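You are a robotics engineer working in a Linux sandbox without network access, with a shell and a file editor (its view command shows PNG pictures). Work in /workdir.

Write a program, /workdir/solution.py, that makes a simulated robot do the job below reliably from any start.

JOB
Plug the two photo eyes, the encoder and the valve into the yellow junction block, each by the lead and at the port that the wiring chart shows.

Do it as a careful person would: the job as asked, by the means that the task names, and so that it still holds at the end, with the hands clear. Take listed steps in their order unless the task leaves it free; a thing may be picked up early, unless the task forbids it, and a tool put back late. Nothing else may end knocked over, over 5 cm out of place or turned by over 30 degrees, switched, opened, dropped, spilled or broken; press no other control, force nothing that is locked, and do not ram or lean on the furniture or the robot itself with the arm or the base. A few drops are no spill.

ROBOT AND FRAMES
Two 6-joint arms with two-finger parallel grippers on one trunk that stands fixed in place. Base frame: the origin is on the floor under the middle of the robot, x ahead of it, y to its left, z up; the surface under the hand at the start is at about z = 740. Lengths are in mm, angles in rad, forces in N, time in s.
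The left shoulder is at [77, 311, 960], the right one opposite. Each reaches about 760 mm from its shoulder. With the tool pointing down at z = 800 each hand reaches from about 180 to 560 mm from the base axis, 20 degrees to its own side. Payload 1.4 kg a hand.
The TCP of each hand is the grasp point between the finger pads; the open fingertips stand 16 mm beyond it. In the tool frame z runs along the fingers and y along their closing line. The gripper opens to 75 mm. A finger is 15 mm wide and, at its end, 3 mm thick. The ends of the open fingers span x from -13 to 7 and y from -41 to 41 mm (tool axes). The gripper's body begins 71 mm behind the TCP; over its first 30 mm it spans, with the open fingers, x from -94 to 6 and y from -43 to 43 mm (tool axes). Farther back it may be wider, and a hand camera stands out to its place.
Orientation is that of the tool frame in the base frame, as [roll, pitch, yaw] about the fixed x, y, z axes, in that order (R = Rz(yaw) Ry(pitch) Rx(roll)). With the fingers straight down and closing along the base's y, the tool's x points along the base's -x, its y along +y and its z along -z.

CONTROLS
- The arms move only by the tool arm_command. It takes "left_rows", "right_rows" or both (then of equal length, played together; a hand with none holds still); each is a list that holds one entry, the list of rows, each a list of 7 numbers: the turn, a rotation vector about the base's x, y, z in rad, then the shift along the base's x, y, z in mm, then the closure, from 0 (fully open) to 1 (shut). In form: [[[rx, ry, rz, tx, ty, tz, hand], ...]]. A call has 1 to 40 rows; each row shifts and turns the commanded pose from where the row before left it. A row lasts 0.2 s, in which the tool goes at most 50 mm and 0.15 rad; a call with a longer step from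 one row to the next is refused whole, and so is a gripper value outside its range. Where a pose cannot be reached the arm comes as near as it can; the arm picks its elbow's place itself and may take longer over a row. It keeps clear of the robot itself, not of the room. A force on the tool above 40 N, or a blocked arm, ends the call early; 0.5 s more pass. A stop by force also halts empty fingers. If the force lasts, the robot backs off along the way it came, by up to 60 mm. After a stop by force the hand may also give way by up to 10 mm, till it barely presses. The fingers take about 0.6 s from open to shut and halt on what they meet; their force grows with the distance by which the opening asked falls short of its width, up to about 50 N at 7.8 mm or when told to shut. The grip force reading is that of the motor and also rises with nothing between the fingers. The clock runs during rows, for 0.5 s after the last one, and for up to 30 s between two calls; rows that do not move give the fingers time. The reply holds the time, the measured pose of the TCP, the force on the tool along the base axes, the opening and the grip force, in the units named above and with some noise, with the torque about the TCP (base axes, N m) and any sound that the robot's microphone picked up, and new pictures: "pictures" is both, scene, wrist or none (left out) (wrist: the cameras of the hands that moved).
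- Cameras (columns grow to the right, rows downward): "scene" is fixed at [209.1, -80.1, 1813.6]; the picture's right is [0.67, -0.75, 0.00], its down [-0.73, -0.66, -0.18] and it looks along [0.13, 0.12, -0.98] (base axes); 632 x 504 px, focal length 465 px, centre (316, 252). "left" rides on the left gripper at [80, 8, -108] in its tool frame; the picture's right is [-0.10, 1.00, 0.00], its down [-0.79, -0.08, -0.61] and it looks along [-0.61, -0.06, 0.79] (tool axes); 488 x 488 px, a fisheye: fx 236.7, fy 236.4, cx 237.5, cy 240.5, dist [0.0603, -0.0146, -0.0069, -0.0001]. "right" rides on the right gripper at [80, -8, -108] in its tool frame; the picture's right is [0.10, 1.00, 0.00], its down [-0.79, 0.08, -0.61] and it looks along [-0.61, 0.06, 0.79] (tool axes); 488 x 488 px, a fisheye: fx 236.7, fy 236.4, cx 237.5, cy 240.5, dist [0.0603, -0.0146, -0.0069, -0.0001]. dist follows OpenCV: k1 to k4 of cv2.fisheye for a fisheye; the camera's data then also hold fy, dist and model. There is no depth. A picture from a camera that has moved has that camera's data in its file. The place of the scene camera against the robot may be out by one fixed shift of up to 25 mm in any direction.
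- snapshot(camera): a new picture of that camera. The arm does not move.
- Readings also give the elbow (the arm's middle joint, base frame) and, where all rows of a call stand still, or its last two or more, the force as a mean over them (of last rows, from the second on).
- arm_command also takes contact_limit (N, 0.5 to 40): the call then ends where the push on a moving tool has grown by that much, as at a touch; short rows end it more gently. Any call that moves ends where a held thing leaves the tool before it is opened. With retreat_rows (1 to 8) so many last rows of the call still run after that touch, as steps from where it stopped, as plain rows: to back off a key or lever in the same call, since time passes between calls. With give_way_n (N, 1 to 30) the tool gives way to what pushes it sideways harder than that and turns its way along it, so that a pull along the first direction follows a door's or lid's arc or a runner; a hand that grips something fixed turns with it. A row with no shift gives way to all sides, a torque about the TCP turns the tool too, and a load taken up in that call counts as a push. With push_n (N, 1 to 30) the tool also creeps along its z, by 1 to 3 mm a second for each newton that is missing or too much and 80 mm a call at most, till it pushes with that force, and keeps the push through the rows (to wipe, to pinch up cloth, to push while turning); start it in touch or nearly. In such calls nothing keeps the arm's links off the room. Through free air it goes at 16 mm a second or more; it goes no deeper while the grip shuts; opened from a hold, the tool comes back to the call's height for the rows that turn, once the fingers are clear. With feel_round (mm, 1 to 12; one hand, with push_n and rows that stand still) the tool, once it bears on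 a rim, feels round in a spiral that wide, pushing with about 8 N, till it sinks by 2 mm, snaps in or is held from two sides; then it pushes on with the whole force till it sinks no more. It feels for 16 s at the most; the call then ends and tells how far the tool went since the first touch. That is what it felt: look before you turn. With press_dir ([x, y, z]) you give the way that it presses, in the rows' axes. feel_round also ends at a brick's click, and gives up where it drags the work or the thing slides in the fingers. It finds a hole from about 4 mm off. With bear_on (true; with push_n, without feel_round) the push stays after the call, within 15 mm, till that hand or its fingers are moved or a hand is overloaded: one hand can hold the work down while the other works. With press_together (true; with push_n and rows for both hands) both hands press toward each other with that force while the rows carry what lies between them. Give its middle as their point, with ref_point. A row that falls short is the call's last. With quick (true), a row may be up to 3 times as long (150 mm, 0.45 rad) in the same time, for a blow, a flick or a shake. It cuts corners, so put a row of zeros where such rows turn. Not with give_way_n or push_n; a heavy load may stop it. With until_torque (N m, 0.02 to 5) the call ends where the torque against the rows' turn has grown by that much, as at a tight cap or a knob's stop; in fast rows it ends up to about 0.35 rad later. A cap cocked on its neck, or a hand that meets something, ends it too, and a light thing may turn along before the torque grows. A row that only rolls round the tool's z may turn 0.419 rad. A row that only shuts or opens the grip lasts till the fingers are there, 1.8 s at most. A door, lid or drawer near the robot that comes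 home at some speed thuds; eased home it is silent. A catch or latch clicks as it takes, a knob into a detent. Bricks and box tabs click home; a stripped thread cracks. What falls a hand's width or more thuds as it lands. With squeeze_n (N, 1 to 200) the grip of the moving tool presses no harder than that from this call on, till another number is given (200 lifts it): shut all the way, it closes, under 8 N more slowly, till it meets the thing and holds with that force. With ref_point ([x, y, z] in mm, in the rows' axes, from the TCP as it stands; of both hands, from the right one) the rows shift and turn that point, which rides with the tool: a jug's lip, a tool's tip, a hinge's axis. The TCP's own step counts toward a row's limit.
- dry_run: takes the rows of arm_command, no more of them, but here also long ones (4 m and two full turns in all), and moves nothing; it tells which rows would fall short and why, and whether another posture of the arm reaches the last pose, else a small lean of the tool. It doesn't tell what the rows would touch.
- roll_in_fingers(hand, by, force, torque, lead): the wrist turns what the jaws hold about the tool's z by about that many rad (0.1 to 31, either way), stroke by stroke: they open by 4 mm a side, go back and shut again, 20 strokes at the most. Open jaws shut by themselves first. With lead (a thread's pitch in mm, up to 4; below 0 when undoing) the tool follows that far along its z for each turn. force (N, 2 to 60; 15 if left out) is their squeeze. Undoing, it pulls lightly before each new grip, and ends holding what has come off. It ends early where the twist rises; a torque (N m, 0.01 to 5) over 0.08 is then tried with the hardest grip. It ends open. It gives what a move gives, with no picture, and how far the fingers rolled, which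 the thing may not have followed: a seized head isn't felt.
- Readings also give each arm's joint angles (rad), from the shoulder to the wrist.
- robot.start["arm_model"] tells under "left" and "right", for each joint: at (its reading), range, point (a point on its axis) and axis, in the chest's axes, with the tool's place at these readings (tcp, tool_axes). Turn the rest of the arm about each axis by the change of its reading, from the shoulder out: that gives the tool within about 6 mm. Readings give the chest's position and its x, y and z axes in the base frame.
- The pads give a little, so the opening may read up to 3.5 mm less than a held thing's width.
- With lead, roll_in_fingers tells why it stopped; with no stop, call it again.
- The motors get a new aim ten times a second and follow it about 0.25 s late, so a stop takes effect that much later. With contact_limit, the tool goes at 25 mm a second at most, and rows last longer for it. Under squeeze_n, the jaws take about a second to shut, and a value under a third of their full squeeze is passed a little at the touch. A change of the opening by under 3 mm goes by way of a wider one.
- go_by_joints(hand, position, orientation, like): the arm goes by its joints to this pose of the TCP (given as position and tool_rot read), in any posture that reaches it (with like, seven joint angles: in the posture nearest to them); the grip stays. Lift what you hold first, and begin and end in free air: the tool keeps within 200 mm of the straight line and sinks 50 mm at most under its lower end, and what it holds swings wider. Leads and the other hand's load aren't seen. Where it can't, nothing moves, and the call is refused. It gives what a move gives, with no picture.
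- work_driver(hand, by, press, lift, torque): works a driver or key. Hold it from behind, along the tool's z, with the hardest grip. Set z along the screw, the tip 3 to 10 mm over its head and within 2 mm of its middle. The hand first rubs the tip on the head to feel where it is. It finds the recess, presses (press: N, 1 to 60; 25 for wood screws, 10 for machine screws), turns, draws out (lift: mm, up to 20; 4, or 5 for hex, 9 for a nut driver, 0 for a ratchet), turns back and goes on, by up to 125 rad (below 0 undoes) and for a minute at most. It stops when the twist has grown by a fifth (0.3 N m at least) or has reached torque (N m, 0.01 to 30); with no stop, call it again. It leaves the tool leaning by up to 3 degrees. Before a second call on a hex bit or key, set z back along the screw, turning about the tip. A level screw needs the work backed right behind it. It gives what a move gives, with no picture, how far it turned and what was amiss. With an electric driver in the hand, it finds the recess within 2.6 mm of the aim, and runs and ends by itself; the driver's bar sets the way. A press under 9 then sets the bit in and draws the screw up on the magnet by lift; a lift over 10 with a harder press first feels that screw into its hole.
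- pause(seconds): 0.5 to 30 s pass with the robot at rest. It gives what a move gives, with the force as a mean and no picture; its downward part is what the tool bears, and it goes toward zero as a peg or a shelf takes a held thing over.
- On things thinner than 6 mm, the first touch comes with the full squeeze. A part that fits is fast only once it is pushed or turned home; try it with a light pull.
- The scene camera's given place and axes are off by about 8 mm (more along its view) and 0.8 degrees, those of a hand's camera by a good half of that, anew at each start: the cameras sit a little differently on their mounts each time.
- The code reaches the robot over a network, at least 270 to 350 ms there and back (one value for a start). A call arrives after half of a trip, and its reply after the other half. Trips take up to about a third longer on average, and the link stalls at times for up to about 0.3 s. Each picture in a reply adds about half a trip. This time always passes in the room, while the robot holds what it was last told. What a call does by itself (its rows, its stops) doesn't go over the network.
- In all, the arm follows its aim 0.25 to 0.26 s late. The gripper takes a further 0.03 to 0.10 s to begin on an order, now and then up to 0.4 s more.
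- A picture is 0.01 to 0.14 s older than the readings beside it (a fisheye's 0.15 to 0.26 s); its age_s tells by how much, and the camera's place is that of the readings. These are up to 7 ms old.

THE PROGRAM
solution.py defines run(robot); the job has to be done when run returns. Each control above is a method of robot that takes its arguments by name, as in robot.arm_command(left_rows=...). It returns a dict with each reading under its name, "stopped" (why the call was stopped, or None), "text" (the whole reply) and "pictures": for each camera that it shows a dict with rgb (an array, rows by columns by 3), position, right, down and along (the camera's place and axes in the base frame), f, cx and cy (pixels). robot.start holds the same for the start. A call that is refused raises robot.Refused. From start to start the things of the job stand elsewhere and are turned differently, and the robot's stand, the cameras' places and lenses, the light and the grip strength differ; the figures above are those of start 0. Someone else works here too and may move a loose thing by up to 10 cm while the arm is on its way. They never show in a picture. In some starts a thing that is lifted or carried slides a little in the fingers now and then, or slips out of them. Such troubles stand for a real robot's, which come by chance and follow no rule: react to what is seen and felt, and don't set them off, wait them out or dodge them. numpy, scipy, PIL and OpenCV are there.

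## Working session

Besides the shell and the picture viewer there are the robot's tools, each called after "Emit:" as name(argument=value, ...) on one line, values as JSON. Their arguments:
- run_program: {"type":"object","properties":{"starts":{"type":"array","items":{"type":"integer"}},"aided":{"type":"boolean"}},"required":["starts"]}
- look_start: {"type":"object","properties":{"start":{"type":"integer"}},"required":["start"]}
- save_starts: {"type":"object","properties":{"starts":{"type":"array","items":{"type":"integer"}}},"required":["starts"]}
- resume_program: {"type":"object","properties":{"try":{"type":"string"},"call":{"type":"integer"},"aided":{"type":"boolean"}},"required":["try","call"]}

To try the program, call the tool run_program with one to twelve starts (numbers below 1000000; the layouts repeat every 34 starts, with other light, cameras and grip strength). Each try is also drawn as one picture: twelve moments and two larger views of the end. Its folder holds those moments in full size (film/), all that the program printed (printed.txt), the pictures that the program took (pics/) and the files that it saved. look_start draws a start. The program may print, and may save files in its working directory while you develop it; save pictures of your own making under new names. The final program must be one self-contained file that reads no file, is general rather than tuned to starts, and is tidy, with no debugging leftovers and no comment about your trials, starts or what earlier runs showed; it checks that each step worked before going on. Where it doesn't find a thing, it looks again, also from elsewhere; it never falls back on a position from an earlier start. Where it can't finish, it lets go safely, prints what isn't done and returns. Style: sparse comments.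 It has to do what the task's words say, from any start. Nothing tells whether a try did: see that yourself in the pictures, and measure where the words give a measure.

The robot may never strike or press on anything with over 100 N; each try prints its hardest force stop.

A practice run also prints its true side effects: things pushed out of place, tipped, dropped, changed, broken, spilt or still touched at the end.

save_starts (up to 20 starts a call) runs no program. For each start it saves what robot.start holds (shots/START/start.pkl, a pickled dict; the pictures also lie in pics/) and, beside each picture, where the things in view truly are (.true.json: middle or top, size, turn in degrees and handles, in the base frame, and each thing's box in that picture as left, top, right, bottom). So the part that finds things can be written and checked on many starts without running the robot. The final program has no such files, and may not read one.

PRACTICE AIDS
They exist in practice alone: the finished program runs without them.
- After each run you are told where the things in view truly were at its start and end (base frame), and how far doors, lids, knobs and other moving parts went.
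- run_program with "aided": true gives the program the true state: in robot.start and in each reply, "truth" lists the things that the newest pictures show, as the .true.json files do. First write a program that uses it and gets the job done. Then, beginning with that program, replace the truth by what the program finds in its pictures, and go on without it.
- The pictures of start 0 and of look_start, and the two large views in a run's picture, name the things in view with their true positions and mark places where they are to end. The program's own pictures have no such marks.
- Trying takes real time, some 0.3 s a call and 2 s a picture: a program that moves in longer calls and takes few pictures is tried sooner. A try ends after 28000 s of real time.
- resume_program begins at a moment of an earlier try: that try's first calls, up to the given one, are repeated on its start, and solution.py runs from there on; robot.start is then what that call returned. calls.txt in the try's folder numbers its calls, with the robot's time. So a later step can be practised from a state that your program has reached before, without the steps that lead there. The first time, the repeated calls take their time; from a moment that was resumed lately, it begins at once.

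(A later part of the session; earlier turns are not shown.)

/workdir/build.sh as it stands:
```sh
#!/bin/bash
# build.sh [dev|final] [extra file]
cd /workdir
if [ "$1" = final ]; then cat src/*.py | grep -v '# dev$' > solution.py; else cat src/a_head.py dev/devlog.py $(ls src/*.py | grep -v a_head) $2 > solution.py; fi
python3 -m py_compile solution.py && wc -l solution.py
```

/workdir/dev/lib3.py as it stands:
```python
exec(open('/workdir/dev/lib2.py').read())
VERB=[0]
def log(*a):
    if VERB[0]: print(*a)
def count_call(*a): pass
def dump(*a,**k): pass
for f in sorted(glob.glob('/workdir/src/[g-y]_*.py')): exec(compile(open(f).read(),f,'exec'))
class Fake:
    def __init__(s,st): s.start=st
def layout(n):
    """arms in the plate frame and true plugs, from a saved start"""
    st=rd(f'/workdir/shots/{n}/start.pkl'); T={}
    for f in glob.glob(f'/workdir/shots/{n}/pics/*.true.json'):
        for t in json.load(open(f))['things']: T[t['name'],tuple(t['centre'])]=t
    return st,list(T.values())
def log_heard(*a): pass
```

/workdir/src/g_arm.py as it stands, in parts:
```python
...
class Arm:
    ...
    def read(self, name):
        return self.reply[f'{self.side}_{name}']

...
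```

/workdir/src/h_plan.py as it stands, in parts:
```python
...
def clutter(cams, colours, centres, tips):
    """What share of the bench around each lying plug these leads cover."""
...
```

```bash
cd /workdir && cat src/g_arm.py src/h_plan.py
```

```text
STIFFNESS = np.array([250, 250, 300, 11, 11, 11]) * 1e3  # of the joints, N mm / rad
STAND = [((-300, -217, 0), (161, 217, 853))]  # the robot's own, in the base frame


def hand_balls(width):
    """Balls that fill the hand: x, y, z in the tool frame and radius. The first two are the fingertips."""
    finger = [(0, 2, 11, 5), (-2, 3.5, -2, 6), (-16, 3.5, -4, 5), (-2, 7, -22, 8), (-30, 7, -22, 7), (-8, 12, -50, 12), (-48, 12, -50, 12)]
    fingers = [(x, side * (y + width / 2), z, r) for x, y, z, r in finger for side in (1, -1)]
    body = [(x, y, z, 10) for x in (-84, -44, -4) for y in (-33, 0, 33) for z in (-81, -115, -150)]
    return np.array(fingers + body + [(84, 0, -114, 22), (40, 0, -115, 18), (-44, 0, -190, 45)])


def box_distance(P, boxes):
    """Distance of points from the nearest box (lowest and highest corner); negative within it."""
    low, high = np.swapaxes(boxes, 0, 1)
    beyond = np.maximum(low - P[..., None, :], P[..., None, :] - high)
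    return (norm(np.maximum(beyond, 0)) + np.minimum(beyond.max(-1), 0)).min(-1)


def place_balls(p, R, width):
    balls = hand_balls(width)
    return p[..., None, :] + balls[:, :3] @ R.swapaxes(-1, -2), balls[:, 3]


class Arm:
    """One arm. Its poses are in the plate's frame, as far as that is known."""

    def __init__(self, robot, side, origin):
        self.robot, self.side, self.sign = robot, side, 1 if side == 'left' else -1
        self.reply, self.heard, self.short, self.width = robot.start, '', False, 75
        self.chain = Chain(robot.start, side)
        self.true = self.chain.corrected(0, np.eye(3), origin)
        self.eye = Camera(robot.start['pictures'][side]).within(*self.reading[::-1])
        self.rest = self.chain.solve(np.array([260, 462. * self.sign, 975]), pitched(0, 0))[0]
        self.sightings = []

    def read(self, name):
        return self.reply[f'{self.side}_{name}']

    @property
    def reading(self):
        return np.array(self.read('position')), Rotation.from_euler('xyz', self.read('tool_rot')).as_matrix()

    @property
    def q(self):
        q = np.array(self.read('joint angles'))[self.chain.real]
        (p, R), (at, axes, J, _) = self.reading, self.chain.forward(q)
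        weight = np.array([1, 1, 1, 200, 200, 200.])
        return q + np.linalg.lstsq(J * weight[:, None], np.r_[p - at, rotvec(R @ axes.T)] * weight, 1e-2)[0]

    @property
    def pose(self):
        return self.true.forward(self.q)[:2]

    def send(self, steps, **options):
        rows = [[*map(float, step), 1 - self.width / 75] for step in steps]
        for k in range(0, len(rows), 40):
            self.reply = self.robot.arm_command(**{self.side + '_rows': [rows[k:k + 40]]}, **options)
            count_call(self)  # dev
            self.heard += ' '.join(line for line in self.reply['text'].splitlines() if line.startswith('heard'))
            log_heard(self)  # dev
            self.short = 'out of reach' in self.reply['text']
            if self.reply['stopped']:
                raise Trouble(f'the {self.side} arm stopped: {self.reply["stopped"]}')

    def grip(self, width):
        self.width = width
        self.send(np.zeros((3, 6)))

    def play(self, path, speed=45, start=None):
        """Moves through the postures, counted from the given one or from where the arm stands."""
        path = np.vstack([self.q if start is None else start, *path])
        fine = np.vstack([np.linspace(a, b, 20, endpoint=False) for a, b in zip(path, path[1:])] + [path[-1]])
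        p, R = self.chain.forward(fine)[:2]
        cost = np.max([norm(np.diff(p, axis=0)) / speed, norm(rotvec(R[1:] @ R[:-1].swapaxes(1, 2))) / .003 / speed,
                       np.abs(np.diff(fine, axis=0)).max(1) / .13], 0)
        total = np.r_[0, np.cumsum(cost + 1e-9)]
        at = np.linspace(0, total[-1], int(total[-1]) + 2)
        p, R = self.chain.forward(np.stack([np.interp(at, total, joint) for joint in fine.T], -1))[:2]
        self.send(np.c_[rotvec(R[1:] @ R[:-1].swapaxes(1, 2)), np.diff(p, axis=0)], **({'contact_limit': 25} if speed < 5 else {}))

    def line(self, p, R, speed=20):
        at, axes = self.pose
        share = np.linspace(0, 1, 2 + int(norm(p - at) / 25))[1:, None]
        self.play(self.true.nearest(at + share * (p - at), turn(share * rotvec(R @ axes.T)) @ axes, self.q), speed)

    def shift(self, by, speed=20):
        p, R = self.pose
        self.line(p + by, R, speed)

    def travel(self, goal, room, speed=45):
        """Goes to a posture over whatever stands between."""
        ends = np.array([self.q, goal])
        centres, radii = place_balls(*self.true.forward(np.linspace(*ends, 12))[:2], self.width)
        rise = np.maximum(room.height(centres, radii) - (centres[..., 2] - radii)[[0, -1]].min(1), 0)
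        p, R = self.true.forward(ends)[:2]
        self.play(self.true.nearest(p + rise[:, None] * Z, R, ends), speed)
        if rise[1] > 0 or self.short:
            self.play([goal], speed)

    def elbow_room(self, q):
        """How far the hand stays from the robot's stand."""
        centres, radii = place_balls(*self.chain.forward(q)[:2], 0)
        return (box_distance(centres, STAND) - radii).min(-1)

    def loaded(self, q, force):
        """The posture to ask for so that the soft arm stands at q and presses with this force."""
        return q + force @ self.true.forward(q)[2][..., :3, :] / STIFFNESS

    def look(self):
        self.send(np.zeros((1, 6)), pictures='wrist')
        return self.camera()

    def camera(self):
        cam = Camera(self.reply['pictures'][self.side]).at(self.eye.R, self.eye.t)
        cam.hidden = hand_mask(cam, max(self.read('grip_width'), 0))
        p, R = self.pose
        return cam.at(R @ self.eye.R, p + R @ self.eye.t)

    def tool(self, cam):
        """The pose of the tool that carries this camera."""
        R = cam.R @ self.eye.R.T
        return cam.t - R @ self.eye.t, R


def calibrate(arms, guess):
    """Fits the plate's place and turn and the joints' offsets to all sightings of the plate."""
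    def chains(x):
        return [arm.chain.corrected(offsets, turn(Z * x[3]), x[:3]) for arm, offsets in zip(arms, x[4:].reshape(2, 6))]

    def misfit(x):
        parts = [[(x[2] - BENCH_Z) / 2], x[4:] / .03]
        for arm, chain in zip(arms, chains(x)):
            if arm.sightings:
                q, p, R = map(np.array, zip(*arm.sightings))
                at, axes = chain.forward(q)[:2]
                parts += [(at - p).ravel() / 2, rotvec(axes @ R.swapaxes(1, 2)).ravel() / .01]
        return np.concatenate(parts)

    x = least_squares(misfit, guess, loss='soft_l1', f_scale=2, x_scale=np.r_[np.ones(3), np.full(13, .003)], max_nfev=12).x
    for arm, chain in zip(arms, chains(x)):
        arm.true = chain
    return x


PAD = np.array([-2., 0, 9])  # where a held plug's axis crosses the pads
SLANT = 63  # degrees between the fingers and a plug that is to go into a socket
SLANTS = [SLANT, 75, 88, 102, 115]
SEAT = 15  # height of a seated plug's centre over its socket
Grasp = namedtuple('Grasp', 'arm slant flip lean neck cost', defaults=[0, 0])
Rest = namedtuple('Rest', 'centre tip lean')


def grasp_pose(centre, tip, slant, flip, lean, neck=0):
    """TCP, tool axes and the way out for holding a lying plug by its body or its neck. The fingers stand at slant
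    to the plug, with the camera on the tip's side if flip is 1, and the hand leans about the plug's axis."""
    slant, flip, lean, neck = (np.asarray(v)[..., None] for v in (np.radians(slant), flip, np.radians(lean), neck))
    side = unit(np.cross(Z, tip))
    down = np.cross(side, tip) * np.cos(lean) + side * np.sin(lean)
    x, z = np.sin(slant) * flip * tip - np.cos(slant) * down, np.cos(slant) * flip * tip + np.sin(slant) * down
    R = np.stack([x, np.cross(z, x), z], -1)
    reach = (((FINGER - PAD) @ R.swapaxes(-1, -2)) * down[..., None, :]).sum(-1).max(-1, keepdims=True)
    depth = (6.7 - np.where(neck, 4.5, 8) * np.abs(np.sin(lean))) / np.cos(lean)
    return centre - np.where(neck, 27, 4.5) * tip - R @ PAD + (depth - reach) * down, R, unit(R @ unit([82, 0, -117]) - down)


def combine(*values):
    return [grid.ravel() for grid in np.meshgrid(*values, indexing='ij')]


class Room:
    """What the hands must keep clear of."""

    def __init__(self):
        self.seated = {}

    @property
    def solids(self):
        return PLATE + [part for name, colour in self.seated.items() for part in plug_model(colour, SOCKETS[name] + SEAT * Z)[2:]]

    def stalks(self):
        """Each seated plug with the stiff part of its cable, as a box."""
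        return [(SOCKETS[name] - [9, 9, 0], SOCKETS[name] + [9, 9, 60]) for name in self.seated]

    def fixtures(self):
        return [(part.lo, part.hi) for part in PLATE if part.mat != MATS.index('hole') and part.hi[2] - part.lo[2] > 5] + self.stalks() + [((-64, -359, 0), (64, 359, 10))]

    def arches(self):
        """The boxes within which cables arch from their seated plugs back to the bench."""
        boxes = []
        for colour in set(self.seated.values()):
            ys = [SOCKETS[name][1] for name in self.seated if self.seated[name] == colour]
            boxes.append(((0, min(ys) - 25, -200), (110 + 50 * len(ys), max(ys) + 25, 90 + 60 * len(ys))))
        return boxes

    def height(self, centres, radii):
        """The height that clears all that stands within the ground these balls cover."""
        low, high = (centres - radii[:, None]).min((0, 1)), (centres + radii[:, None]).max((0, 1))
        return 45 + max([top[2] for foot, top in self.fixtures() + self.arches() if (low < top)[:2].all() and (high > foot)[:2].all()], default=15)

    def clearance(self, p, R, width):
        centres, radii = place_balls(p, R, width)
        gaps = box_distance(centres, self.fixtures()) - radii
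        gaps[..., 6:] = np.minimum(gaps, centres[..., 2] - radii)[..., 6:]
        gaps[..., :14] += 9
        return gaps.min(-1)

    def tangle(self, p, R):
        """How deep the hand reaches into the arches."""
        if not self.seated:
            return 0
        centres, radii = place_balls(p, R, 22)
        return np.maximum(radii - box_distance(centres, self.arches()), 0).max(-1)


def stance(room, arm, name):
    """The pose in which an arm holds a plug over a socket; None if that is out of its reach."""
    azimuths = np.arange(-75, 76, 5.)
    R = np.array([pitched(azimuth, SLANT) for azimuth in azimuths])
    p = SOCKETS[name] + (SEAT + 4.5) * Z - R @ PAD
    (low, ok), (high, fine) = (arm.true.solve(p + rise * Z, R) for rise in (0, 50))
    pressing = arm.loaded(low, -24 * Z)
    postures = np.array([low, high, pressing])
    margin = np.minimum(postures - arm.true.low, arm.true.high - postures).min((0, 2))
    cost = np.abs(azimuths) / 3 + 100 * np.maximum(.25 - margin, 0) + 3 * np.maximum(12 - room.clearance(p, R, 24), 0)
    cost += 2 * np.maximum(15 - arm.elbow_room(pressing), 0)
    cost[~(ok & fine)] = np.inf
    k = cost.argmin()
    log('stance', name, arm.side, azimuths[k], cost[k])  # dev
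    return (p[k] + 50 * Z, R[k]) if cost[k] < 35 else None


def grasp_costs(room, arm, centre, tip, slant, flip, lean, neck=0):
    p, R, out = grasp_pose(centre, tip, slant, flip, lean, neck)
    cost = np.where(neck, 35 + np.abs(lean) / 2, np.abs(lean) + 4 * np.maximum(np.abs(lean) - 22, 0))
    cost = cost + 4 * np.maximum(14 - room.clearance(p, R, 22), 0) + room.tangle(p, R)
    go = np.flatnonzero(cost < 250)
    q, ok = arm.true.solve(p[go], R[go], rounds=25)
    go, q = go[ok], q[ok]
    ok = arm.true.solve(p[go] + 40 * out[go], R[go], q, 8)[1] & (arm.elbow_room(q) > 10)
    margin = np.minimum((q - arm.true.low) * [1, 1, .5, 1, 1, 1], arm.true.high - q).min(1)
    extra = np.full(len(cost), np.inf)
    extra[go[ok]] = 100 * np.maximum(.1 - margin[ok], 0)
    return cost + extra


def best_grasps(room, arms, plug, slants, flips, necks):
    """The grasps of a plug, each with its best lean, best first."""
    found, leans = [], np.arange(-60, 61, 5.)
    slant, flip, neck, lean = combine(slants, flips, necks, leans)
    for arm in arms:
        cost = grasp_costs(room, arm, plug.centre, plug.tip, slant, flip, lean, neck) + np.abs(slant - 80) / 10 * (1 + 2 * neck)
        best = cost.reshape(-1, len(leans)).argmin(1) + np.arange(0, len(cost), len(leans))
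        found += [Grasp(arm, slant[k], flip[k], lean[k], neck[k], cost[k]) for k in best if np.isfinite(cost[k])]
    return sorted(found, key=lambda grasp: grasp.cost)


def clutter(cams, colours, centres, tips):
    """What share of the bench around each lying plug these leads cover."""
    spots = np.array(patch(range(-50, 31, 8), range(-18, 19, 2)))
    P = centres[:, None] + spots[:, :1] * tips[:, None] + spots[:, 1:] * np.cross(Z, tips)[:, None]
    P[..., 2] = 2
    values = np.array([np.max([sample(tone(cam, colour), cam.project(P)) for colour in colours], 0) for cam in cams])
    return (np.nan_to_num(np.fmin.reduce(values)) > .3).mean(1)


def resting_places(plug, cams, colours, anchor, ys):
    """Places on the bench where the plug could be laid: centres, tips and costs."""
    x, y, bearing = combine([100, 115, 135, 160, 190], ys, np.arange(45, 121, 15.))
    centres = np.tile(np.c_[x, y, np.full(len(x), 7.)], (2, 1))
    tips = heading(np.r_[bearing, -bearing])
    tail = (plug.centre - 300 * plug.tip if anchor is None else anchor) * [1, 1, 0]
    swing, twist = (np.degrees(np.arccos(np.clip((tips * way).sum(1), -1, 1))) for way in (unit(centres - tail), plug.tip))
    span = norm(centres - tail)
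    cost = swing / 5 + twist / 10 + norm(centres - plug.centre) / 25 + np.maximum(250 - span, 0) / 5 + 200 * clutter(cams, colours, centres, tips)
    keep = (swing < 75) & (twist < 150) & (span < (600 if anchor is None else 420))
    return centres[keep], tips[keep], cost[keep]


def plan_pick(room, arms, inserting, plug, resting, luck):
    """A grasp of the plug and, unless it will do for the socket, where to set the plug down."""
    options = [(grasp.cost + luck(), grasp, None) for grasp in best_grasps(room, inserting, plug, [SLANT], [1], [0])]
    if min([option[0] for option in options], default=np.inf) > 20:
        centres, tips, costs = resting()
        k, leans = combine(np.argsort(costs)[:120], np.arange(-20, 21, 10))
        centres, tips, costs = centres[k], tips[k], costs[k]
        ready = {arm: 1.5 * grasp_costs(room, arm, centres, tips, SLANT, 1, leans) for arm in inserting}
        again = np.min([grasp_costs(room, arm, centres, tips, 100, 1, leans) for arm in inserting or arms], 0) + 45
        for grasp in best_grasps(room, arms, plug, SLANTS, [1, -1], [0, 1])[:14]:
            totals = costs + (ready[grasp.arm] if turns_in_hand(grasp, inserting) else np.min([again, *(v + 30 for v in ready.values())], 0) + 30)
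            best = np.argsort(totals)[:60]
            totals = totals[best] + grasp_costs(room, grasp.arm, centres[best], tips[best], grasp.slant, grasp.flip, leans[best]) / 2
            if len(best):
                k = best[totals.argmin()]
                options.append((totals.min() / 2 + grasp.cost * .7 + 5 + luck(), grasp, Rest(centres[k], tips[k], leans[k])))
    cost, grasp, rest = min(options, key=lambda option: option[0], default=(np.inf, None, None))
    log('plan', cost, grasp and grasp.arm.side, grasp and np.array(grasp[1:]), rest and np.r_[rest.centre[:2], np.degrees(np.arctan2(rest.tip[1], rest.tip[0])), rest.lean])  # dev
    if not np.isfinite(cost):
        raise Trouble('the plug is out of reach')
    return grasp, rest


def turns_in_hand(grasp, inserting):
    """Whether a plug fetched with this grasp can go on to its socket without being let go."""
    return grasp.arm in inserting and grasp.flip > 0 and not grasp.neck
```

```bash
cd /workdir && cat src/j_job.py; cat dev/devlog.py; cat dev/lg.sh; cat dev/v.py
```

```text
WIRING = [('black', 'valve', 'D'), ('orange', 'near eye', 'C'), ('purple', 'encoder', 'F'), ('green', 'far eye', 'A')]
COLOURS = ('green', 'orange', 'purple', 'black')
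PUSHES = ((6, 10), (8, 14), (9, 18), (10, 22))  # mm past the socket's rim, N


def places(x, y, step):
    """Where the centre of a lying plug could be within these ranges."""
    x, y = combine(np.arange(*x, step), np.arange(*y, step))
    return np.c_[x, y, 7 + 10 * ((np.abs(x) < 64) & (np.abs(y) < 359))]


class Job:
    def __init__(self, robot):
        self.robot, self.room, self.rng = robot, Room(), np.random.default_rng(0)
        self.fit = np.r_[430, 0, BENCH_Z, np.zeros(13)]
        self.arms = [Arm(robot, side, self.fit[:3]) for side in ('left', 'right')]
        self.misses, self.taken = [], None

    def park(self, arm):
        if np.abs(arm.q - arm.rest).max() > .15:
            arm.travel(arm.rest, self.room)

    def move(self, arm, q, speed=45):
        self.park(self.arms[arm is self.arms[0]])
        arm.travel(q, self.room, speed)

    def aim(self, arm, eye, azimuth=0, pitch=10):
        """Brings an arm's camera to a place, pitched further up where need be."""
        R = np.array([pitched(azimuth, pitch + more) for more in range(0, 40, 5)])
        q, ok = arm.true.solve(np.array(eye) - R @ arm.eye.t, R)
        self.move(arm, q[ok.argmax()])

    def locate(self, arm, cam, doubt, keep=True):
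        """The camera as the plate in its picture places it, or None. Improves the arms' calibration."""
        placed, share = register(cam, self.room.solids, doubt)
        log('  reg', share, placed.t - cam.t, np.degrees(rotvec(placed.R @ cam.R.T)))  # dev
        dump('reg', arm, placed, share=share, seated=dict(self.room.seated))  # dev
        if share < .4:
            return None
        if keep:
            arm.sightings.append((arm.q, *arm.tool(placed)))
            self.fit = calibrate(self.arms, self.fit)
        return placed

    def find_plate(self):
        for arm in self.arms:
            pictures = [arm.eye.rgb]
            for x, y in ((330, 200), (380, 60), (260, 330), (260, 100)):
                self.aim(arm, (np.array([x, y * arm.sign, 1080]) - self.fit[:3]) @ turn(Z * self.fit[3]))
                pictures.append(arm.look().rgb)
                mount, contrast = locate_camera(arm.eye, pictures, arm.read('grip_width'))
                log('mount', mount, contrast)  # dev
                if contrast < .35:
                    continue
                arm.eye = arm.eye.at(arm.eye.R, mount)
                place = spot_block(arm.camera())
                if place is not None:
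                    cam = arm.camera().within(turn(Z * place[3]), place[:3])
                    if not self.arms[0].sightings:
                        self.fit[:4] += np.r_[turn(Z * self.fit[3]) @ place[:3], place[3]]
                        self.fit = calibrate(self.arms, self.fit)
                    if self.locate(arm, cam, 1.3):
                        break
            else:
                raise Trouble(f'the {arm.side} hand does not find the junction block')
            arm.width = 10
            for eye, azimuth in (((0, 250, 280), -70), ((0, 60, 280), 70)):
                self.aim(arm, np.array(eye) * [1, arm.sign, 1], azimuth * arm.sign, 0)
                self.locate(arm, arm.look(), 1.3)
            log('fit', self.fit[:3], np.degrees(self.fit[3:]))  # dev

    def masked(self, cam, colour):
        shapes = [corners(*stalk) for stalk in self.room.stalks()]
        return cam.without(shapes + FITTINGS if colour == 'black' else shapes)

    def search(self, colour, side):
        """A loose plug of this lead, by choice the one on the given side, and the views that show it."""
        cams = []
        near, far = self.arms[::side]
        height = max([330] + [top[2] + 180 for _, top in self.room.arches()])
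        for k, (arm, x, y) in enumerate(((near, -70, 330), (near, -70, 160), (near, -10, 250), (far, -70, 160), (far, -70, 330), (far, -150, 0))):
            arm.width = 10
            self.aim(arm, (min(x, x + 440 - self.fit[0]), y * arm.sign, height))
            cam = self.locate(arm, arm.look(), .6, len(arm.sightings) < 5) or arm.camera()
            cams.append(self.masked(cam, colour))
            dump('view', arm, cams[-1], colour=colour, seated=dict(self.room.seated))  # dev
            if not k:
                continue
            plugs = find_plugs(cams, colour, places((-150, 400), (-600, 600), 3))
            log('search', colour, arm.side, *[(p.centre, p.tip, round(p.score, 2)) for p in plugs], truths(self, arm, colour))  # dev
            dump('search', arm, cams[-1], colour=colour, plugs=plugs, seated=dict(self.room.seated))  # dev
            plugs = [plug for plug in plugs if all(norm(plug.centre - miss) > 20 for miss in self.misses)]
            if colour not in self.room.seated.values():
                plugs = [plug for plug in plugs if plug.centre[1] * side > -60] or plugs * (k > 2)
            if plugs and plugs[0].score > (.48 if k < 2 else .42 if k < 4 else .36):
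                return plugs[0], cams
        self.misses = []
        raise Trouble(f'no loose {colour} plug is to be seen')

    def hover(self, grasp, colour, plug):
        """Looks at a plug from close by and returns where it lies."""
        arm = grasp.arm
        p, R, out = grasp_pose(plug.centre, plug.tip, *grasp[1:5])
        arm.width = 18 if grasp.neck else 30
        self.move(arm, arm.true.solve(p + 90 * out, R, arm.true.solve(p, R)[0])[0])
        self.locate(arm, arm.look(), .5)
        cam = self.masked(arm.camera(), colour)
        plugs = find_plugs([cam], colour, places(*(plug.centre[:2, None] + [-120, 120]), 2))
        log('hover', *[(p.centre, p.tip, round(p.score, 2)) for p in plugs])  # dev
        dump('hover', arm, cam, colour=colour, plugs=plugs)  # dev
        plugs = [seen for seen in plugs if seen.score > (.4 if same(seen, plug) else .55)]
        if not plugs:
            self.misses.append(plug.centre)
            raise Trouble(f'the {colour} plug is not where it seemed')
        return min(plugs, key=lambda seen: norm(seen.centre - plug.centre) / 200 - seen.score)

    def follow(self, grasp, colour, plug):
        """Where the plug lies now, seen between the fingertips."""
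        arm = grasp.arm
        cam = self.masked(arm.look(), colour)
        plug = fit_plug([cam], colour, plug.centre, plug.tip, (3, 3, 0, 0, 0, .08))
        log(' near', plug.centre, plug.tip, plug.score, (arm.pose[0] - grasp_pose(plug.centre, plug.tip, *grasp[1:5])[0]) @ arm.pose[1], arm.read('force'))  # dev
        dump('near', arm, cam, colour=colour, plugs=[plug])  # dev
        if plug.score < .33:
            raise Trouble(f'lost sight of the {colour} plug')
        return plug

    def pick(self, grasp, colour, plug):
        """Takes a lying plug and returns how it sits in the tool frame."""
        for height in (40, 14, 10):
            p, R, out = grasp_pose(plug.centre, plug.tip, *grasp[1:5])
            grasp.arm.line(p + height * out, R, 20 if height > 20 else 4.5)
            plug = self.follow(grasp, colour, plug)
        grasp.arm.grip(14 if grasp.neck else 21)
        return self.clasp(grasp, colour, plug)

    def clasp(self, grasp, colour, plug):
        arm = grasp.arm
        p, R, out = grasp_pose(plug.centre, plug.tip, *grasp[1:5])
        arm.line(p - 2 * out, R, 3)
        log(' down', (arm.pose[0] - p) @ R, (arm.pose[0] - p)[2], arm.read('force'))  # dev
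        q = arm.q
        pressed = arm.loaded(q, -3 * Z * (norm(arm.read('force')) < 15))
        arm.play([pressed], 5, q)
        arm.grip(0)
        at, axes = arm.pose
        log(' shut', (at - p) @ R, (at - p)[2], np.degrees(rotvec(axes @ R.T)) @ R, arm.read('grip_width'), arm.read('force'))  # dev
        dump('shut', arm, arm.look()); log('  ', truths(self, arm, colour, plug.centre))  # dev
        arm.play([q], 5, pressed)
        if not (grasp.neck or 10 < arm.read('grip_width') < 14.5):
            raise Trouble(f'the fingers missed the {colour} plug')
        tip = unit(plug.tip @ axes * [1, 0, 1])
        held = Plug((plug.centre - p) @ R * [1, 0, 1] + 1.8 * grasp.flip * np.cross(tip, Y), tip, 1)
        self.taken = at, axes
        arm.line(at + 35 * Z, axes, 10)
        return self.in_hand(arm, arm.look(), colour, held)

    def in_hand(self, arm, cam, colour, held):
        p, R = arm.tool(cam)
        cam = cam.within(R, p)
        seen = fit_held(cam, colour, held)
        log('  held', seen.centre, seen.tip, seen.score, arm.read('grip_width'))  # dev
        dump('held', arm, cam, colour=colour, plugs=[seen], prior=held)  # dev
        if seen.score < .33:
            raise Trouble(f'the {colour} plug has slipped')
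        return seen

    def lower(self, arm, p, R):
        """Carries what the hand holds to the bench."""
        arm.travel(arm.true.solve(p + 40 * Z, R, arm.true.solve(p, R)[0])[0], self.room, 30)
        arm.line(p + 10 * Z, R)
        self.taken = None
        arm.line(p - Z, R, 3)

    def set_down(self, grasp, held, rest):
        p, R, _ = grasp_pose(rest.centre, rest.tip, grasp.slant, grasp.flip, rest.lean, grasp.neck)
        p[2] = max(p[2], (rest.centre - R @ held.centre)[2])
        self.lower(grasp.arm, p, R)

    def regrasp(self, grasp, colour, held, rest):
        """Swings the hand to the slant for the socket while its half open fingers fence the plug in."""
        arm = grasp.arm
        arm.grip(17)
        p, R = arm.pose
        plug = Plug((p + R @ held.centre) * [1, 1, 0] + 7 * Z, unit(R @ held.tip * [1, 1, 0]), 1)
        p, R, _ = grasp_pose(plug.centre, plug.tip, np.linspace(grasp.slant, SLANT, 7), 1, np.full(7, rest.lean))
        arm.play(arm.true.nearest(p + 3 * Z, R, arm.q), 25)
        grasp = Grasp(arm, SLANT, 1, rest.lean)
        for _ in range(3):
            plug = self.follow(grasp, colour, plug)
            p, R, _ = grasp_pose(plug.centre, plug.tip, *grasp[1:5])
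            if norm((p - arm.pose[0])[:2]) < 4:
                break
            arm.line(p + 4 * Z, R, 4)
        return self.clasp(grasp, colour, plug)

    def let_go(self, arm):
        arm.grip(24)
        arm.shift(50 * unit(Z - arm.pose[1][:, 2]))

    def sight(self, arm, colour, held, doubt, keep):
        """The tool's true pose and the plug in its fingers, seen over the plate."""
        cam = arm.look()
        seen = self.in_hand(arm, cam, colour, held)
        if seen.tip @ held.tip < .985 or norm(seen.centre - held.centre) > 9:
            raise Trouble(f'the {colour} plug has slid in the fingers')
        p, R = arm.pose
        cam = cam.without([p + plug_corners(seen, 30) @ R.T])
        placed = self.locate(arm, cam, doubt, keep) or self.locate(arm, cam, 1, False)
        if placed is None:
            raise Trouble('the plate is not recognised from close by')
        return (*arm.tool(placed), seen)

    def align(self, arm, colour, held, target, gaps):
        """Brings the pin's end upright over the target. Returns its height over it."""
        for k in range(len(gaps) + 4):
            p, R, seen = self.sight(arm, colour, held, *((.5, True) if k == 0 and len(gaps) > 2 else (.25, False)))
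            pin = seen.centre + 24 * seen.tip
            error = p + R @ pin - target
            log(' align', error, R @ seen.tip, truths(self, arm, colour, target))  # dev
            if k >= len(gaps) and norm(error[:2]) < .7 + .3 * (k - len(gaps)) and 0 < error[2] < 6:
                return error[2]
            axes = turn(np.cross(R @ seen.tip, -Z) * (k < len(gaps) - 1)) @ R
            at, now = arm.pose
            goal = target + gaps[min(k, len(gaps) - 1)] * Z - axes @ pin
            arm.line(at + now @ R.T @ (goal - p), now @ R.T @ axes, 8)
        raise Trouble('the plug does not come to stand over its socket')

    def push(self, arm, colour, held, socket, gap):
        """Pushes the plug down from that height. True if it is then fast in the socket."""
        def press(depth, force):
            nonlocal asked
            q = arm.loaded(arm.true.solve(p - (gap + depth) * Z, R, start)[0], -force * Z)
            arm.play([q], 6, asked)
            asked = asked if arm.short else q

        def offset():
            at, axes, seen = self.sight(arm, colour, held, .9, False)
            log(' push', at + axes @ seen.centre - socket, axes @ seen.tip, arm.pose[0] - p, arm.read('force'), arm.heard, truths(self, arm, colour, socket))  # dev
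            return at + axes @ seen.centre - socket

        start = asked = arm.q
        p, R = arm.pose
        arm.heard = ''
        try:
            for step in ((.5, 0), (2, 3), (4, 6)):
                press(*step)
            if offset()[2] > 22.8:
                return False
            for step in PUSHES:
                if 'snap' not in arm.heard:
                    press(*step)
            seat = offset() - SEAT * Z
            return 'snap' in arm.heard and abs(seat[2]) < 2.5 and norm(seat) < 12
        finally:
            if not arm.reply['stopped']:
                arm.play([arm.q], 10, asked)

    def is_seated(self, cam, colour, name):
        socket = SOCKETS[name]
        seen = fit_outline(cam, colour, Plug(socket + SEAT * Z, -Z, 1), np.cross(Z, socket - cam.t), (.5, 1, 4, .06, .02, .001))
        log('seated', name, seen.centre - socket, seen.score)  # dev
        dump('seated', self.arms[0] if DEV['pic'].get('left', (0,))[0] > DEV['pic'].get('right', (0,))[0] else self.arms[1], cam, colour=colour, plugs=[seen], name=name)  # dev
        return seen.score > .3 and abs(seen.centre[2] - socket[2] - SEAT) < 3

    def insert(self, arm, colour, held, name, pose):
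        socket = SOCKETS[name]
        self.move(arm, arm.true.solve(*pose)[0], 30)
        ahead = unit(arm.pose[1][:, 2] * [1, 1, 0])
        for k, probe in enumerate((0, -2.5, 2.5, -5, 5)):
            gap = self.align(arm, colour, held, socket + probe * ahead, (5, 3) if k else (16, 8, 3))
            if self.push(arm, colour, held, socket, gap):
                self.room.seated[name], self.taken = colour, None
                arm.grip(24)
                arm.shift(-45 * arm.pose[1][:, 2], 10)
                self.is_seated(self.locate(arm, arm.look(), .4, False) or arm.camera(), colour, name)
                return
            arm.shift(8 * Z, 5)
        raise Trouble(f'the {colour} plug does not go into {name}')

    def recover(self):
        """Lays a held plug back where it was taken, and raises the hands."""
        for arm in self.arms:
            if arm.width == 0 and self.taken:
                with suppress(Trouble):
                    arm.shift(25 * Z, 10)
                with suppress(Trouble):
                    self.lower(arm, *self.taken)
            if arm.pose[0][2] < 150 or arm.width == 0:
                for _ in range(3):
                    with suppress(Trouble):
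                        arm.shift(3 * Z)
                        self.let_go(arm)
                        break
        self.taken = None

    def take(self, colour, plug, inserting, resting, doubt):
        """Picks a plug up. Returns the grasp, how the plug sits in it and where to set it down, if anywhere."""
        for _ in range(3):
            grasp, rest = plan_pick(self.room, self.arms, inserting, plug, lambda: resting(plug), lambda: self.rng.uniform(0, doubt))
            plug, before = self.hover(grasp, colour, plug), plug
            if same(plug, before):
                return grasp, self.pick(grasp, colour, plug), rest
        raise Trouble(f'the {colour} plug does not lie still')

    def attempts(self, count):
        """Counts tries, each of which is to be made under the guard that comes with it."""
        @contextmanager
        def guard():
            try:
                yield
            except Trouble as trouble:
                say(trouble)  # dev
                troubles.append(trouble)
                self.recover()

        troubles, self.misses = [], []
        for _ in range(2 * count):
            if len(troubles) < count:
                yield guard(), 12 * len(troubles)

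    def lay_aside(self, colour, name, other):
        """Moves a lead's loose plug outward, from under the place where another lead is going to arch."""
        side, others = int(np.sign(SOCKETS[name][1])), set(COLOURS) - {colour}
        for guard, doubt in self.attempts(2):
            with guard:
                plug, cams = self.search(colour, side)
                if plug.centre[1] * side < 290:
                    grasp, held, rest = self.take(colour, plug, [], lambda at: resting_places(at, cams, others, SOCKETS[other], side * np.array([335, 360])), doubt)
                    self.set_down(grasp, held, rest)
                    self.let_go(grasp.arm)
                    say(colour, 'laid aside')  # dev
                return

    def connect(self, colour, name, other):
        """Brings one plug of a lead into the named socket; its other plug is for the other socket."""
        stances = {arm: pose for arm in self.arms if (pose := stance(self.room, arm, name))}
        anchor = SOCKETS[other] if other in self.room.seated else None
        side, others = 1 if SOCKETS[name][1] > SOCKETS[other][1] else -1, set(COLOURS) - {colour}
        for guard, doubt in self.attempts(4 if stances else 0):
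            with guard:
                plug, cams = self.search(colour, side)
                grasp, held, rest = self.take(colour, plug, list(stances), lambda at: resting_places(at, cams, others, anchor, np.arange(-440, 441, 40)), doubt)
                if rest:
                    self.set_down(grasp, held, rest)
                    if not turns_in_hand(grasp, stances):
                        self.let_go(grasp.arm)
                        say(colour, 'fetched')  # dev
                        continue
                    held = self.regrasp(grasp, colour, held, rest)
                self.insert(grasp.arm, colour, held, name, stances[grasp.arm])
                say(colour, name, 'in')  # dev
                return

    def inspect(self):
        """Looks at all sockets, and forgets the plugs that are no longer in them."""
        for arm in self.arms:
            for y in (250, 60):
                arm.width = 10
                self.aim(arm, (-150, y * arm.sign, 240), 0, 35)
                cam = self.locate(arm, arm.look(), .6, False)
                for name, colour in list(self.room.seated.items()):
                    if cam and abs(SOCKETS[name][1] - y * arm.sign) <= 60:
                        self.is_seated(cam, colour, name)

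    def wire(self, wiring):
        """Does the block first, so that no lead arches over the plugs that are still loose, then the devices from the middle outward."""
        for colour, device, port in wiring:
            if port not in self.room.seated:
                self.connect(colour, port, device)
        for side in (1, -1):
            leads = sorted((lead for lead in wiring if SOCKETS[lead[1]][1] * side > 0 and lead[1] not in self.room.seated), key=lambda lead: abs(SOCKETS[lead[1]][1]))
            for lead in leads[1:]:
                self.lay_aside(*lead)
            for lead in leads:
                self.connect(*lead)


def same(plug, other):
    return norm(plug.centre - other.centre) < 20 and plug.tip @ other.tip > .95


def run(robot):
    job = Job(robot)
    job.find_plate()
    job.wire(WIRING)
    job.inspect()
    for arm in job.arms:
        job.park(arm)
import pickle, time
np.set_printoptions(precision=2, suppress=True, linewidth=250, legacy='1.25')
DEV = dict(call=0, n=0, t=0, pic={}, dumps=[], t0=time.time())
def count_call(arm):
    DEV['call'] += 1; DEV['t'] = arm.reply['time_s']
    first = arm.reply['text'].split('\n')[0]
    if not first.startswith('time_s'): log('  text:', arm.reply['text'].split('time_s')[0][:300].replace('\n', ' | '))
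    extra = [l for l in arm.reply['text'].split('chest axes')[-1].split('\n')[1:] if l and not l.startswith(('truth', 'picture', 'stops so far'))]
    if extra: log('  tail:', ' | '.join(extra)[:300])
    if arm.reply.get('pictures'): DEV['pic'][arm.side] = DEV['call'], DEV['n']; DEV['n'] += 1
def log_heard(arm):
    for l in arm.reply['text'].splitlines():
        if l.startswith('heard') or 'out of reach' in l: log('  !!', l[:160])
def log(*a):
    with open('log.txt', 'a') as f: print('%d %.0f' % (DEV['call'], DEV['t']), *['%.2f' % x if isinstance(x, (float, np.floating)) else x for x in a], file=f)
def say(*a):
    log('###', *a); print(DEV['call'], *a)
def dump(tag, arm, cam, **more):
    more = {k: [tuple(p) for p in v] if k == 'plugs' else tuple(v) if k == 'prior' else v for k, v in more.items()}
    with open('dumps.pkl', 'ab') as f:
        pickle.dump(dict(tag=tag, side=arm.side, call=DEV['pic'][arm.side][0], npic=DEV['pic'][arm.side][1], R=cam.R, t=cam.t, f=cam.f, c=cam.c, k=cam.k, hidden=np.packbits(cam.hidden), q=arm.q, pose=arm.pose,
                         eye=(arm.eye.R, arm.eye.t), width=arm.read('grip_width'), truth=arm.reply.get('truth'), **more), f)
def truths(job, arm, colour, near=None):
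    T = [(np.array(t['centre']), t['tilt']) for t in arm.reply.get('truth') or [] if t['name'] == colour + ' plug']
    T = [((c - job.fit[:3]) @ turn(Z * job.fit[3]), c, tilt) for c, tilt in T]
    if near is not None: return 'T ' + ' '.join('%s %d' % (c, tilt) for p, c, tilt in T if norm(p - near) < 90)
    return 'T ' + ' '.join('%s %d' % (p.round(), tilt) for p, c, tilt in T)


#!/bin/bash
# lg.sh RUN pattern [from] [to] [cols]
d=$(ls -d /workdir/runs/$1 /workdir/runs/*_start$1 2>/dev/null | tail -1)
awk -v a=${3:-0} -v b=${4:-99999} '$1>=a && $1<=b' $d/log.txt | grep -E "$2" | sed -E -e 's/array//g' -e 's/stopped in row.*(limit at [0-9]+ N).*/STOP \1/' -e 's/([0-9]\.[0-9])[0-9]*/\1/g' -e 's/\.0?([] ,])/\1/g' -e 's/ +/ /g' -e 's/\[ /[/g' -e 's/ \]/]/g' -e 's/[(),]//g' -e 's/^([0-9]+) [0-9]+/\1/' | cut -c1-${5:-150}
"""v.py RUN cols scale [x0,y0,x1,y1] call[:tag] ... -> view/a.png"""
exec(open('/workdir/dev/lib3.py').read())
def dumps(run):
    out=[]
    with open(run+'/dumps.pkl','rb') as f:
        while True:
            try: out.append(pickle.load(f))
            except EOFError: break
    calls=sorted({d['call'] for d in out})
    for d in out: d.setdefault('npic',calls.index(d['call']))
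    return out
def camof(run,d):
    rgb=cv2.imread(sorted([f for f in glob.glob(run+'/pics/*.png') if '/000_' not in f],key=lambda f:int(f.split('/')[-1].split('_')[0]))[d['npic']])[:,:,::-1].copy()
    cam=Camera(dict(rgb=rgb,position=d['t'],right=d['R'][:,0],down=d['R'][:,1],along=d['R'][:,2],f=d['f'][0],fy=d['f'][1],cx=d['c'][0],cy=d['c'][1],dist=d['k']))
    cam.hidden=np.unpackbits(d['hidden'])[:488*488].reshape(488,488)
    return cam
def findrun(s): return sorted(glob.glob(f'/workdir/runs/{s}' if '_' in s else f'/workdir/runs/*_start{s}'))[-1]
def draw(run,d,box,sc,plain=False):
    cam=camof(run,d); x0,y0,x1,y1=box; im=gam(zoom(cam.rgb,x0,y0,x1,y1,sc)) if sc>=1 else gam(cv2.resize(cam.rgb[y0:y1,x0:x1],None,fx=sc,fy=sc,interpolation=cv2.INTER_AREA))
    def pts(P,col):
        for u,v in (cam.project(P)+.5-[x0,y0])*sc: cv2.circle(im,(int(u),int(v)),0 if sc<3 else 1,col,-1)
    if not plain:
        if d['tag']=='reg':
            room=Room(); room.seated=d['seated']; pts(Outline(cam,room.solids,BENCH,cam.hidden).P,(255,0,255))
        for k,p in enumerate(d.get('plugs',[])):
            p=Plug(*p); A=plug_axes(p.tip,Y+.01*X); o=Outline(cam.within(A,p.centre),plug_model(d['colour'])); pts(p.centre+o.P@A.T,(255,0,0) if k==0 else (255,255,0))
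    cv2.putText(im,f"{d['call']} {d['tag']}",(2,12),0,.45,(255,255,255),1)
    return im
if __name__=='__main__' and sys.argv[0].endswith('v.py'):
    run=findrun(sys.argv[1]); D=dumps(run); cols=int(sys.argv[2]); sc=float(sys.argv[3]); A=sys.argv[4:]; box=(0,0,488,488)
    if ',' in A[0]: box=tuple(map(int,A.pop(0).split(',')))
    ims=[]
    for a in A:
        if '/' in a: r,a=a.split('/'); run=findrun(r); D=dumps(run)
        c,_,tag=a.partition(':'); plain=tag=='-'; tag='' if plain else tag
        d=min([d for d in D if not tag or d['tag']==tag][::-1],key=lambda d:abs(d['call']-int(c)))
        ims.append(draw(run,d,box,sc,plain))
    wr('a',tile(ims,cols))
```

```bash
cd /workdir && python3 - <<'E'
import re
p='src/h_plan.py'; s=open(p).read()
s=s.replace("""np.maximum(250 - span, 0) / 5 + 200 * clutter(cams, colours, centres, tips)
""","""np.maximum(250 - span, 0) / 5 + 200 * clutter(cams, colours, centres, tips)
    cost += np.maximum(span - (330 if anchor is None else 390), 0) / 8
""")
open(p,'w').write(s)
E
./build.sh dev; cat dev/t23.py; cat dev/lib3.py
```

```text
1360 solution.py
exec(open('/workdir/dev/lib3.py').read())
for n in range(34):
    if n==21: continue
    st,T=layout(n)
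    chains=[Chain(st,s) for s in ('left','right')]
    for c in chains: c.low[2]=.3
    plate=[t for t in T if 'block' in t['name'] or 'plate' in t['name']]
    P={}
    for t in T:
        if t['name'].endswith('plug'): P.setdefault(t['name'][:3],{})[round(t['centre'][1])]=t
    s=''
    for c in ('gre','pur','ora','bla'):
        s+=c[0]
        for y in sorted(P[c],reverse=True):
            t=P[c][y]; a=t['turn_deg'] if 'turn_deg' in t else t['yaw'] if 'yaw' in t else t['turn']
            tip=heading(a+90); tip*=np.sign(tip[1])*(1 if y==max(P[c]) else -1)
            sl,fl,le=combine(SLANTS,[1],np.arange(-60,61,2.5))
            p,R,out=grasp_pose(np.array(t['centre']),tip,sl,fl,le)
            best=99
            for ch in chains:
                ok=ch.solve(p,R)[1]&ch.solve(p+30*out,R)[1]
                if ok.any(): best=min(best,np.abs(le[ok]).min())
            s+=' %2.0f%s(%4.0f)'%(best,'*' if best>32.5 else ' ',np.degrees(np.arctan2(tip[1],tip[0])))
        s+=' | '
    print('%2d'%n,s)
exec(open('/workdir/dev/lib2.py').read())
VERB=[0]
def log(*a):
    if VERB[0]: print(*a)
def count_call(*a): pass
def dump(*a,**k): pass
for f in sorted(glob.glob('/workdir/src/[g-y]_*.py')): exec(compile(open(f).read(),f,'exec'))
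class Fake:
    def __init__(s,st): s.start=st
def layout(n):
    """arms in the plate frame and true plugs, from a saved start"""
    st=rd(f'/workdir/shots/{n}/start.pkl'); T={}
    for f in glob.glob(f'/workdir/shots/{n}/pics/*.true.json'):
        for t in json.load(open(f))['things']: T[t['name'],tuple(t['centre'])]=t
    return st,list(T.values())
def log_heard(*a): pass
```

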